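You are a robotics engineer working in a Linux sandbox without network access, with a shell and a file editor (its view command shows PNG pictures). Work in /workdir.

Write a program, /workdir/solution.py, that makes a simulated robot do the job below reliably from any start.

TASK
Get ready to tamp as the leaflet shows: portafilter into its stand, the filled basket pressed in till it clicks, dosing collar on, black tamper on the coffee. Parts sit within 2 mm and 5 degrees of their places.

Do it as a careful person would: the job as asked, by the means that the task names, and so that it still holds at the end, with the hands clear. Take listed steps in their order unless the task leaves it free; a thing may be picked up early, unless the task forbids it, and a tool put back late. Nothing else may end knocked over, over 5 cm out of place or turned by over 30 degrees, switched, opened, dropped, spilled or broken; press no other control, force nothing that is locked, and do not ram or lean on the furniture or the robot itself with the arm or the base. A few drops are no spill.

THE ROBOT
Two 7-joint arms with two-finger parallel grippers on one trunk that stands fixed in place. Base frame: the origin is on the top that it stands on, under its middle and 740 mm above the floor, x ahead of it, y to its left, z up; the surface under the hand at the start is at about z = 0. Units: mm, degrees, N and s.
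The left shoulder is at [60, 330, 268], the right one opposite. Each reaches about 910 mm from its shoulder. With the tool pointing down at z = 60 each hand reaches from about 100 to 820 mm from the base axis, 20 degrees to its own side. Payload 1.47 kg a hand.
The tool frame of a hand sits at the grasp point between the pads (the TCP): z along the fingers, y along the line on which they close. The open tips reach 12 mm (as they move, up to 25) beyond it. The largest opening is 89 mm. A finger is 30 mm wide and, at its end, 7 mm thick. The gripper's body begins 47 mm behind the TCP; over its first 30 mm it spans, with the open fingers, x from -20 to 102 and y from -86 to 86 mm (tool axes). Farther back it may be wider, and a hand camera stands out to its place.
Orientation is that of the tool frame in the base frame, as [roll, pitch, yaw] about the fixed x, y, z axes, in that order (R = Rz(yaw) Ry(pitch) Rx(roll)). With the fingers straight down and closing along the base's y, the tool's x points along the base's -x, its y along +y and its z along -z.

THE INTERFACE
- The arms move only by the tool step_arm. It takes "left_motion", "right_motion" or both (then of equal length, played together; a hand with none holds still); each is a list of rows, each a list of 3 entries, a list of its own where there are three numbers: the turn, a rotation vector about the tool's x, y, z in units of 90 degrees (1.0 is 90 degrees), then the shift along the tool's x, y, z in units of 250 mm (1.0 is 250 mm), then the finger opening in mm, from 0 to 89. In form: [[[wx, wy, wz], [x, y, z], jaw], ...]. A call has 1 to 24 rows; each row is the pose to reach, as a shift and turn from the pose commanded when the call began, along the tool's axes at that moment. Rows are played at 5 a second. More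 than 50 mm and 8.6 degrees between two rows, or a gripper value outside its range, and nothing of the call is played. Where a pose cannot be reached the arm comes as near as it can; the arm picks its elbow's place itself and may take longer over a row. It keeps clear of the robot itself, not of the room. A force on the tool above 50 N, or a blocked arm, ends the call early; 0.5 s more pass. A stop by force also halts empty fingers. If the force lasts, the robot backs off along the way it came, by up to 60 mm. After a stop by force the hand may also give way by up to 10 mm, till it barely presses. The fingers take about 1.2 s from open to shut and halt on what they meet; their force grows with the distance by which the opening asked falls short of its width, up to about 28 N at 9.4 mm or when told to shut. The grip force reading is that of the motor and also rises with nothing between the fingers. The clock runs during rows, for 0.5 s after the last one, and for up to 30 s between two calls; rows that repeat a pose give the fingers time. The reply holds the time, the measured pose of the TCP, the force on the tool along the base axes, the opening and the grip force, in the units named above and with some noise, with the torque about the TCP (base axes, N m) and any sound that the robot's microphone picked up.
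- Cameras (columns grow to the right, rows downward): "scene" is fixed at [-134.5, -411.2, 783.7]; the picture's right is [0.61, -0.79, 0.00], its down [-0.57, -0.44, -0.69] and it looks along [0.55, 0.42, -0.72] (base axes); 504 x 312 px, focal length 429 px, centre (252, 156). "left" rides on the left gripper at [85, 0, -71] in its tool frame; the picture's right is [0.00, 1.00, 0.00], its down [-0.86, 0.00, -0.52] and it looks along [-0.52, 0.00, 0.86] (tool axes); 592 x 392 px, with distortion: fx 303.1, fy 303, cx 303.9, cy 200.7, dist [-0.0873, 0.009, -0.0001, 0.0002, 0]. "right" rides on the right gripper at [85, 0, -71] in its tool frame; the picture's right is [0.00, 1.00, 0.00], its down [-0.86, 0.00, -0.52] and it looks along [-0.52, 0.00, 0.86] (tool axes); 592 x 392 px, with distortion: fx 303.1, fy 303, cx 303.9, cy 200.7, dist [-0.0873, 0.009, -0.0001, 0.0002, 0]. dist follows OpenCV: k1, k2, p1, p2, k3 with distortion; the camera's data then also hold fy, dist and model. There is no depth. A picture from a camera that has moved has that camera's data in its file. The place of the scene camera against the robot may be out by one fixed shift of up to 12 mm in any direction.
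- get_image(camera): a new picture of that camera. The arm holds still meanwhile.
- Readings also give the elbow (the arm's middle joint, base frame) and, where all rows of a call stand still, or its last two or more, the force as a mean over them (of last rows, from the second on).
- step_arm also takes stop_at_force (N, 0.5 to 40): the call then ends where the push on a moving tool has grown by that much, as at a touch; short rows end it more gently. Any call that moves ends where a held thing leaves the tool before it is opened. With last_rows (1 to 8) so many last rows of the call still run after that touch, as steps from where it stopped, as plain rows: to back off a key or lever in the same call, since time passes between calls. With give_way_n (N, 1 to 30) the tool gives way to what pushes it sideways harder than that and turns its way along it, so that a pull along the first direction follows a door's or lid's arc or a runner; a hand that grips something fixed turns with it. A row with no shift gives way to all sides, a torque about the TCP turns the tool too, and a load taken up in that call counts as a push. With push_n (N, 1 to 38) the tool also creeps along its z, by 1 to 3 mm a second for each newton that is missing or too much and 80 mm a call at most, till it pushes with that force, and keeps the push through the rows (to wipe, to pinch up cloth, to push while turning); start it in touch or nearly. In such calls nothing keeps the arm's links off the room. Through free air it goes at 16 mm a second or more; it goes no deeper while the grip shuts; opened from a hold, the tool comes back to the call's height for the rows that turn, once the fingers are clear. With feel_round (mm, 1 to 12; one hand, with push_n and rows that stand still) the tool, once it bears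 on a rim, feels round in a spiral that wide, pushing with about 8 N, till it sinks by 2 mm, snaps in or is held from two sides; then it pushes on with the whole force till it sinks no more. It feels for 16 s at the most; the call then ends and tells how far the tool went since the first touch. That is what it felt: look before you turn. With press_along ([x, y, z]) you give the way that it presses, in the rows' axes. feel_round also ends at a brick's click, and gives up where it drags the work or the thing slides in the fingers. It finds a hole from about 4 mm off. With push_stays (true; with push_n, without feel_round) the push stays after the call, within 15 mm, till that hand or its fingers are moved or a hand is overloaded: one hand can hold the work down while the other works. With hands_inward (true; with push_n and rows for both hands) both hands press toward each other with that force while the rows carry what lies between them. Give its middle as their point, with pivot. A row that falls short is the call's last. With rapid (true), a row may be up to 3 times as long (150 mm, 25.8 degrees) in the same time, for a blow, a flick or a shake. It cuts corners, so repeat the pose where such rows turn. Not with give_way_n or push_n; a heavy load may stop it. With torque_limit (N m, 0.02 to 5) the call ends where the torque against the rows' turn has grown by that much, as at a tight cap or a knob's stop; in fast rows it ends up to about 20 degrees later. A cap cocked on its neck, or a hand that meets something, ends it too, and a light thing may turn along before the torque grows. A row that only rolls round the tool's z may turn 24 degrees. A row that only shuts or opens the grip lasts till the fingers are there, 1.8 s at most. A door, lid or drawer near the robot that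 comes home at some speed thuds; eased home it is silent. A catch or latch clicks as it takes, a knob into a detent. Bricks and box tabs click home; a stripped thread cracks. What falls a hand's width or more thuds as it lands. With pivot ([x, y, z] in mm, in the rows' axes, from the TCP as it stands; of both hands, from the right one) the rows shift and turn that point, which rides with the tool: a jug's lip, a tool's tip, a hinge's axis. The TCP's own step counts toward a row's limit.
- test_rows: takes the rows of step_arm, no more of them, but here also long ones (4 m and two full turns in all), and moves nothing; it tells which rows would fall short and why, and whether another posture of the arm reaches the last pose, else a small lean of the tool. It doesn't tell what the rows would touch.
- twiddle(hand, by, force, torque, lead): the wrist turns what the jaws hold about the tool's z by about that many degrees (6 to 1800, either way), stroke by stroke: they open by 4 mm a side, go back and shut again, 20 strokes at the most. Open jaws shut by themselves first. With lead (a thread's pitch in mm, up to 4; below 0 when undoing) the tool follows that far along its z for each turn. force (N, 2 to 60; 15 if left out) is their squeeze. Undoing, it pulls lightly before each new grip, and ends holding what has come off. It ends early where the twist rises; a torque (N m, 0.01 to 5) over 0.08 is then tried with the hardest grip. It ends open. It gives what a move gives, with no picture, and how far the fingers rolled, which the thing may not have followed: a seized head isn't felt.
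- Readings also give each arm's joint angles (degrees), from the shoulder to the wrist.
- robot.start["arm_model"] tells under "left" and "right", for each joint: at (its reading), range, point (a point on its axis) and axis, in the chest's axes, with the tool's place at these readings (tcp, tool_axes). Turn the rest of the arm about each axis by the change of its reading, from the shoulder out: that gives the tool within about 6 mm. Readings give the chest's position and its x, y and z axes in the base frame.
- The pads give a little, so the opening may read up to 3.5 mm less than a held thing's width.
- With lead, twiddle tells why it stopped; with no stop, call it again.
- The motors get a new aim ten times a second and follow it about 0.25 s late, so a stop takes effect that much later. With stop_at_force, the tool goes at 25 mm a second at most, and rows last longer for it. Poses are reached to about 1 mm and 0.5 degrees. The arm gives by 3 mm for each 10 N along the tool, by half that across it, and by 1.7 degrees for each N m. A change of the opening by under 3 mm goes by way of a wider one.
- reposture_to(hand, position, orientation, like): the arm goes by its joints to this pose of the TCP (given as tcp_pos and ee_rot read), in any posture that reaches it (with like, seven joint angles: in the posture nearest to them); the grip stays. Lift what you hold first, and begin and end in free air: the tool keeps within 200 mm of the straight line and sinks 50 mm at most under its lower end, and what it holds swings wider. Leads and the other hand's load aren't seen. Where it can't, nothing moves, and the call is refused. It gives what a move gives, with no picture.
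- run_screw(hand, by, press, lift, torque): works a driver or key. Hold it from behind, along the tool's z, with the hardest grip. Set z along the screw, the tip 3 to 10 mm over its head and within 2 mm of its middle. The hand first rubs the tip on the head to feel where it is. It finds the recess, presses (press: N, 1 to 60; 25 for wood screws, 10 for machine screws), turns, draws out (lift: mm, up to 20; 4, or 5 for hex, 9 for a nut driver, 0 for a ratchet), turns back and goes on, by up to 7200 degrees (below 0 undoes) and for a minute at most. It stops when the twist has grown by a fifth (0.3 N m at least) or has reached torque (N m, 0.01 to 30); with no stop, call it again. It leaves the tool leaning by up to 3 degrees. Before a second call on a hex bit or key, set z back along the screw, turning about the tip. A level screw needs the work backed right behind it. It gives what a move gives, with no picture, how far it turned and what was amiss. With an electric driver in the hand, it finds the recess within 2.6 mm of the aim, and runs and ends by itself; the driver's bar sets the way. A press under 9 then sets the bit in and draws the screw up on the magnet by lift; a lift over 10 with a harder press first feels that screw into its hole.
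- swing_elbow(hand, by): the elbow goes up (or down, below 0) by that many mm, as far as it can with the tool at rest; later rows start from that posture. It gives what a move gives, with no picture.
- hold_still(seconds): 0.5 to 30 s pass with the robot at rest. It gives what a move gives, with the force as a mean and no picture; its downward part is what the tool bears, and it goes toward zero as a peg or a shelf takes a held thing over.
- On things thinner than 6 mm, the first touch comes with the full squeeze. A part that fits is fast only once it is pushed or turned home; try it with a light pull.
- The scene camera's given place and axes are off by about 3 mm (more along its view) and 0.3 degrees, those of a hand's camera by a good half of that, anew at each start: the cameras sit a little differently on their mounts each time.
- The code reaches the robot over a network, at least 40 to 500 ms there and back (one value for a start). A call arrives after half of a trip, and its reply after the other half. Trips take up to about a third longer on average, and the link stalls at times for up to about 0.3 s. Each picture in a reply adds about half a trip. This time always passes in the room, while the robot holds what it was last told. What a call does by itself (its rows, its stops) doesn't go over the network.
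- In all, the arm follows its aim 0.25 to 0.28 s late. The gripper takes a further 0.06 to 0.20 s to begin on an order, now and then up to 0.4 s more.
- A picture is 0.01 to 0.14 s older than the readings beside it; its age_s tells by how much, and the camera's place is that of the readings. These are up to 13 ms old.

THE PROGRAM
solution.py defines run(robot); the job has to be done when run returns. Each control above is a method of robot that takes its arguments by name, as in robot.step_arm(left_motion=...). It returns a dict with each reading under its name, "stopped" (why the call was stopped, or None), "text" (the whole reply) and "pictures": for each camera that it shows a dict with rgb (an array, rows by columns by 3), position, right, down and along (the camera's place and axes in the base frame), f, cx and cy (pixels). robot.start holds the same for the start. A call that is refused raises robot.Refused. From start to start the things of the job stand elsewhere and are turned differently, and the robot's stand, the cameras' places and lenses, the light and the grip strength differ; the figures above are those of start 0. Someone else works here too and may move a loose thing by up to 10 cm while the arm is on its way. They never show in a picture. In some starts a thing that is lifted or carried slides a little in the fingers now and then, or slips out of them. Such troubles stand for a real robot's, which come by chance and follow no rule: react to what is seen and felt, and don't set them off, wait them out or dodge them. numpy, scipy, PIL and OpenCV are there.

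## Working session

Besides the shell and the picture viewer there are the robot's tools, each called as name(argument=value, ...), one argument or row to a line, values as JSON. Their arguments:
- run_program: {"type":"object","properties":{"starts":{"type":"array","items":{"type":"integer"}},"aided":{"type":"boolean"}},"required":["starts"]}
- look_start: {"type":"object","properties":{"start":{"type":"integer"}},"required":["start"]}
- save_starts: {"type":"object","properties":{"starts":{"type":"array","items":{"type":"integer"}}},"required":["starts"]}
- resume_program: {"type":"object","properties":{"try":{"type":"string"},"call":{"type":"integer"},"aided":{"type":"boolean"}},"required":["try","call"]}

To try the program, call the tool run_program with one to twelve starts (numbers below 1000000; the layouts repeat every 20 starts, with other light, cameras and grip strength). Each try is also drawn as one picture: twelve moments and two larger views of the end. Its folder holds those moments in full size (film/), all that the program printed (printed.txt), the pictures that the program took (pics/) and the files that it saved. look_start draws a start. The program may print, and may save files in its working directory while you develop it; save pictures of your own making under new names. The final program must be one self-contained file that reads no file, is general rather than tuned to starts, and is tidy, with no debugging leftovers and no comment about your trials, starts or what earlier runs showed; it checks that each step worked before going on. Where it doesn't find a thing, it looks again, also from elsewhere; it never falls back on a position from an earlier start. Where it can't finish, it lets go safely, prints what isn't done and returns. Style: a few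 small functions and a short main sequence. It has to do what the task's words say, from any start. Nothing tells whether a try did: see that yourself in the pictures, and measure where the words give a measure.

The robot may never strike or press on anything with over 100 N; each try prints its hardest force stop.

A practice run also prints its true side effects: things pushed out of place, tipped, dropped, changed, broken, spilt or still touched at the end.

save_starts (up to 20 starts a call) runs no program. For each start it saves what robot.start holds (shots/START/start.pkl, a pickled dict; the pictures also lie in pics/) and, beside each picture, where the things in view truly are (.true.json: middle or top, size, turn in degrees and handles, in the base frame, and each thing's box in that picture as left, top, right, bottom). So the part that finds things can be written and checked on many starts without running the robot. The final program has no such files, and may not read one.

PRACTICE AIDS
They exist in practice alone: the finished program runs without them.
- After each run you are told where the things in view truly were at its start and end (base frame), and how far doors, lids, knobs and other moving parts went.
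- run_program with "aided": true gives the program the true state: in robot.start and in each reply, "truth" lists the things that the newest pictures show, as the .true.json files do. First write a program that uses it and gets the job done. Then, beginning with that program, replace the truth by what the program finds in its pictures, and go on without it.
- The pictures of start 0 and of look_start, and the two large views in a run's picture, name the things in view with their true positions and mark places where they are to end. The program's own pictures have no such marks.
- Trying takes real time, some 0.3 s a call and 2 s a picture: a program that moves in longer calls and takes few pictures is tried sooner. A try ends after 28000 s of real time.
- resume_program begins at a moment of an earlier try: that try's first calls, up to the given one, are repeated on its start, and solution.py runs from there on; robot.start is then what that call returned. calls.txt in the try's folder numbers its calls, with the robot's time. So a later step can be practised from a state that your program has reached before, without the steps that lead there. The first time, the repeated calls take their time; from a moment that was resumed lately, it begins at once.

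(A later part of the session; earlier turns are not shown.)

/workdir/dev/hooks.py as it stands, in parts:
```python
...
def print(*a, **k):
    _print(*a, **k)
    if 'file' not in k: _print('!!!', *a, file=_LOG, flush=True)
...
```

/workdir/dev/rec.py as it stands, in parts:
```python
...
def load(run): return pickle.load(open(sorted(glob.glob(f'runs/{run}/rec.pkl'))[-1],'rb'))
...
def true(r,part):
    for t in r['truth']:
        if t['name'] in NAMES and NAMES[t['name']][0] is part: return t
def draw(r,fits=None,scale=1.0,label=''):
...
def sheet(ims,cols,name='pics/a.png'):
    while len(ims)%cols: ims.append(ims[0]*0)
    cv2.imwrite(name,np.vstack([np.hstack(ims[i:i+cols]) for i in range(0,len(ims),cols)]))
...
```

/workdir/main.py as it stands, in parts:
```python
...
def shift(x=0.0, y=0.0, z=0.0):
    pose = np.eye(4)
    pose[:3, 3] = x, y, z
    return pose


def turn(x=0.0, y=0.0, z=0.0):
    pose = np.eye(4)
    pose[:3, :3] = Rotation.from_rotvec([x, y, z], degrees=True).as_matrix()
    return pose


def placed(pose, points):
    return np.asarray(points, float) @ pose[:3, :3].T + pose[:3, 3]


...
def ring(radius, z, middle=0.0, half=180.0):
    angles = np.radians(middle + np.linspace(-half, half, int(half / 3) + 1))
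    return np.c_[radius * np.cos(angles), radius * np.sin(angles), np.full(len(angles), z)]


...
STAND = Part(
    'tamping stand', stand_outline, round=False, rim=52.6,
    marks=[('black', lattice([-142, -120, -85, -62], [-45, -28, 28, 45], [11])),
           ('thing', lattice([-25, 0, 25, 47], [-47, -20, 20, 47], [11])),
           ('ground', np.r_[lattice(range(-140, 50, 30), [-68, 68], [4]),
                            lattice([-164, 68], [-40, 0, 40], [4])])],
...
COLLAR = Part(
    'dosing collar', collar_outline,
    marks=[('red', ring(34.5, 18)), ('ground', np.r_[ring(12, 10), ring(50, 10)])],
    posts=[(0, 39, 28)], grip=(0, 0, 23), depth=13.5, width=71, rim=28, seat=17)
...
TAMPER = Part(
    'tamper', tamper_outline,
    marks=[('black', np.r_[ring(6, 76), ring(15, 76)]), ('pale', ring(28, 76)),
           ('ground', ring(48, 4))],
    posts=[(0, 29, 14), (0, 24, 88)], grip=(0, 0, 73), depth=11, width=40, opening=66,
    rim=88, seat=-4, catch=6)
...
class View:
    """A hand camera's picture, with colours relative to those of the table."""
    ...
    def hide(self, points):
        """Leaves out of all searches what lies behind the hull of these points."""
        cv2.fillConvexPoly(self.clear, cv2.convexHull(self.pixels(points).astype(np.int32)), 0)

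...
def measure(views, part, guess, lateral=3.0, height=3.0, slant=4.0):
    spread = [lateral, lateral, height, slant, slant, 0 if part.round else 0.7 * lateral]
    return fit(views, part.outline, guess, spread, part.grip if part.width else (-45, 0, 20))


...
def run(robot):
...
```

```bash
cd /workdir && cat > dev/t_un.py <<'EOF'
import sys,json; sys.path.insert(0,'dev')
from rec import *
from multiprocessing import Pool
def vw(p,white):
    pic=json.load(open(p[:-4]+'.json')); pic['rgb']=cv2.imread(p)[...,::-1].copy()
    return View(pic,np.array(pic['position']),white)
def one(run):
    n=int(run.split('start')[1]); ps=sorted(glob.glob(run+'/pics/*.png'))
    side=ps[-1].split('_')[-1]; first=[p for p in ps if p.endswith(side)][1]
    white=np.median(cv2.imread(first)[:220,100:500,::-1].reshape(-1,3),axis=0)
    s=[t for t in json.load(open(glob.glob(f'shots/{n%20}/pics/*scene*.true.json')[0]))['things'] if t['name']=='tamping stand'][0]
    F=shift(*s['centre'][:2])@turn(z=s['yaw']+90)@shift(47.7)
    v=vw(ps[-1],white)
    tp,ts=measure([v],TAMPER,shift(*F[:2,3],56),2.5,1.5,.5)
    v.hide(placed(tp,np.r_[ring(21,60),ring(21,88)]))
    c,cs=measure([v],COLLAR,shift(*tp[:2,3],61),1.5,1.5,0)
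    v.hide(placed(c,np.r_[ring(39,0),ring(39,28)]))
    S,ss=measure([v],STAND,shift(*(c-F)[:2,3],c[2,3]-61)@F,1.5,.3,0)
    return n,placed(inv(S),c[:3,3]),placed(inv(S),tp[:3,3]),(ts,cs,ss),draw(dict(picture=v.picture,origin=v.origin,white=white,clear=np.ones_like(v.clear),fits=[]),[dict(part=p.name,pose=q,sup=x) for p,q,x in((STAND,S,ss),(COLLAR,c,cs))],.62,str(n))
with Pool() as P: O=P.map(one,sorted(r for a in sys.argv[1:] for r in glob.glob('runs/'+a)))
for n,c,t,s,_ in O: print(n,'collar',c,'%.1f'%norm(c[:2]),'tamper',t,'%.1f'%norm(t[:2]),np.round(s,2).tolist())
sheet([o[-1] for o in O],5)
EOF
python3 dev/t_un.py '033_*' '034_*'
```

```text
120 collar [ 0.3 -0.6 61. ] 0.7 tamper [ 0.7 -1.3 56.9] 1.4 [0.5, 0.66, 0.75]
121 collar [-0.3 -1.  61.4] 1.1 tamper [-0.3 -0.7 55.9] 0.8 [0.42, 0.53, 0.58]
122 collar [-0.6 -0.3 61. ] 0.6 tamper [-0.4  0.1 56.4] 0.4 [0.45, 0.56, 0.53]
123 collar [ 0.4 -0.3 60.9] 0.5 tamper [ 0.   0.7 55.9] 0.7 [0.46, 0.64, 0.68]
124 collar [-0.5  0.2 61. ] 0.5 tamper [ 0.5  0.6 55.6] 0.7 [0.42, 0.61, 0.56]
125 collar [ 0.5  0.1 61. ] 0.5 tamper [ 0.6  0.  56.3] 0.6 [0.52, 0.58, 0.65]
126 collar [-0.  0. 61.] 0.0 tamper [-0.  0. 56.] 0.0 [0.52, 0.64, 0.4]
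127 collar [ 0.4  1.  61. ] 1.1 tamper [ 0.4  1.  55.7] 1.1 [0.47, 0.58, 0.53]
128 collar [-0.1 -0.4 61. ] 0.4 tamper [ 0.7 -2.4 54.4] 2.5 [0.42, 0.59, 0.55]
129 collar [ 0.2 -0.3 61. ] 0.4 tamper [ 0.3 -0.3 55.4] 0.4 [0.49, 0.59, 0.56]
130 collar [ 0.3 -0.9 61.1] 0.9 tamper [-0.   0.1 55.5] 0.1 [0.46, 0.58, 0.58]
131 collar [ 0. -0. 61.] 0.0 tamper [-0.1 -1.9 56.3] 1.9 [0.49, 0.57, 0.62]
132 collar [-0.3  0.3 61. ] 0.4 tamper [-0.1  1.1 58.2] 1.2 [0.52, 0.67, 0.55]
133 collar [ 0.1 -0.2 60.9] 0.3 tamper [ 0.   0.3 54.6] 0.3 [0.43, 0.56, 0.58]
134 collar [-0.1 -1.5 61. ] 1.5 tamper [ 0.1 -0.6 56.3] 0.6 [0.44, 0.59, 0.62]
135 collar [ 0.3 -0.6 61. ] 0.6 tamper [ 0.4 -0.1 56.3] 0.4 [0.47, 0.62, 0.65]
136 collar [ 0.1 -0.2 61. ] 0.2 tamper [ 1.1 -0.2 57.4] 1.1 [0.42, 0.58, 0.47]
137 collar [-0.2 -1.6 61.1] 1.6 tamper [ 0.1  0.4 57.3] 0.4 [0.41, 0.61, 0.62]
138 collar [ 0.  -0.3 61. ] 0.3 tamper [ 0.  -0.3 56.1] 0.3 [0.46, 0.58, 0.67]
139 collar [-0.5 -0.3 61. ] 0.6 tamper [-0.1  1.2 56.6] 1.2 [0.38, 0.49, 0.58]
```

View /workdir/pics/a.png

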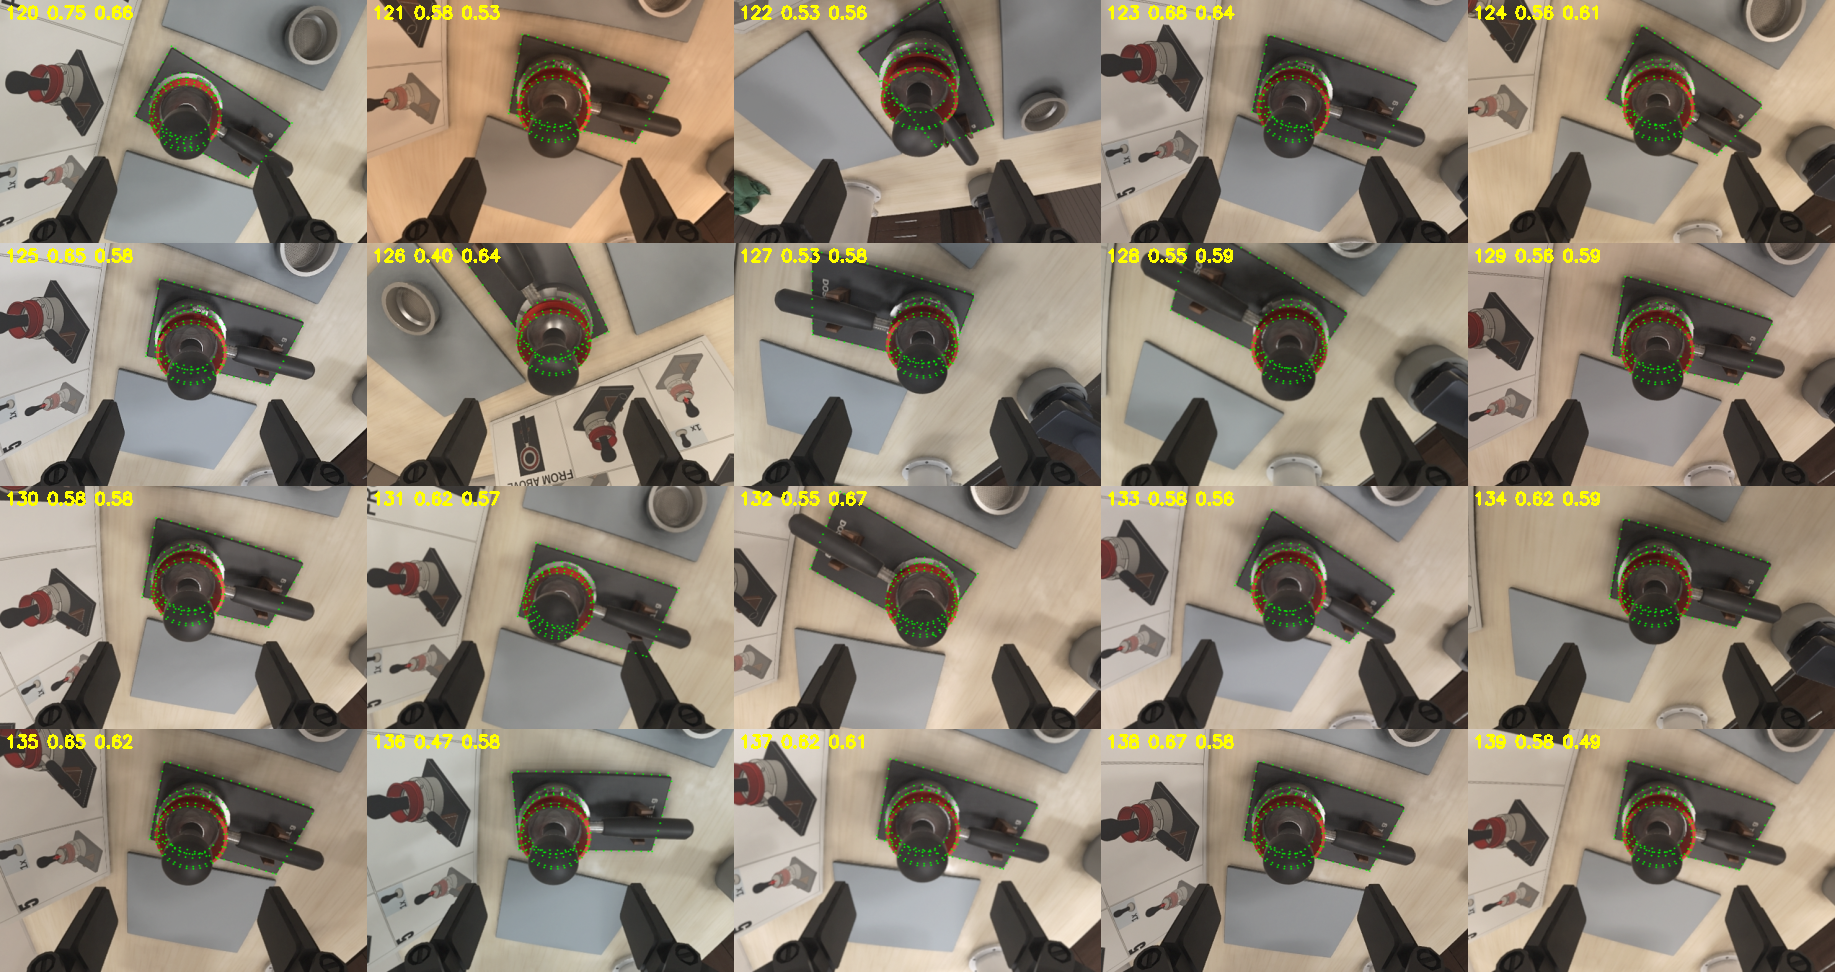

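```bash
cd /workdir && cmp main.py solution.py && cmp solution.py runs/034_start139/solution.py && echo same; grep -n -E "open\(|truth|pickle|import os|imread" solution.py; cat runs/03[34]_*/printed.txt | sort | uniq -c
```

```text
same
     20 Ready to tamp.
      3 Setback: the dosing collar is not in the hand.
      2 Setback: the filled basket is not in the hand.
      1 Setback: the filled basket is not where it was expected.
      1 Setback: the fingers do not get round the upturned collar.
      1 Setback: the portafilter is not in the hand.
      1 Setback: the tamper is not in the hand.
      3 Setback: the tamper is not where it was expected.
      2 Setback: the upturned collar is not where it was expected.
```

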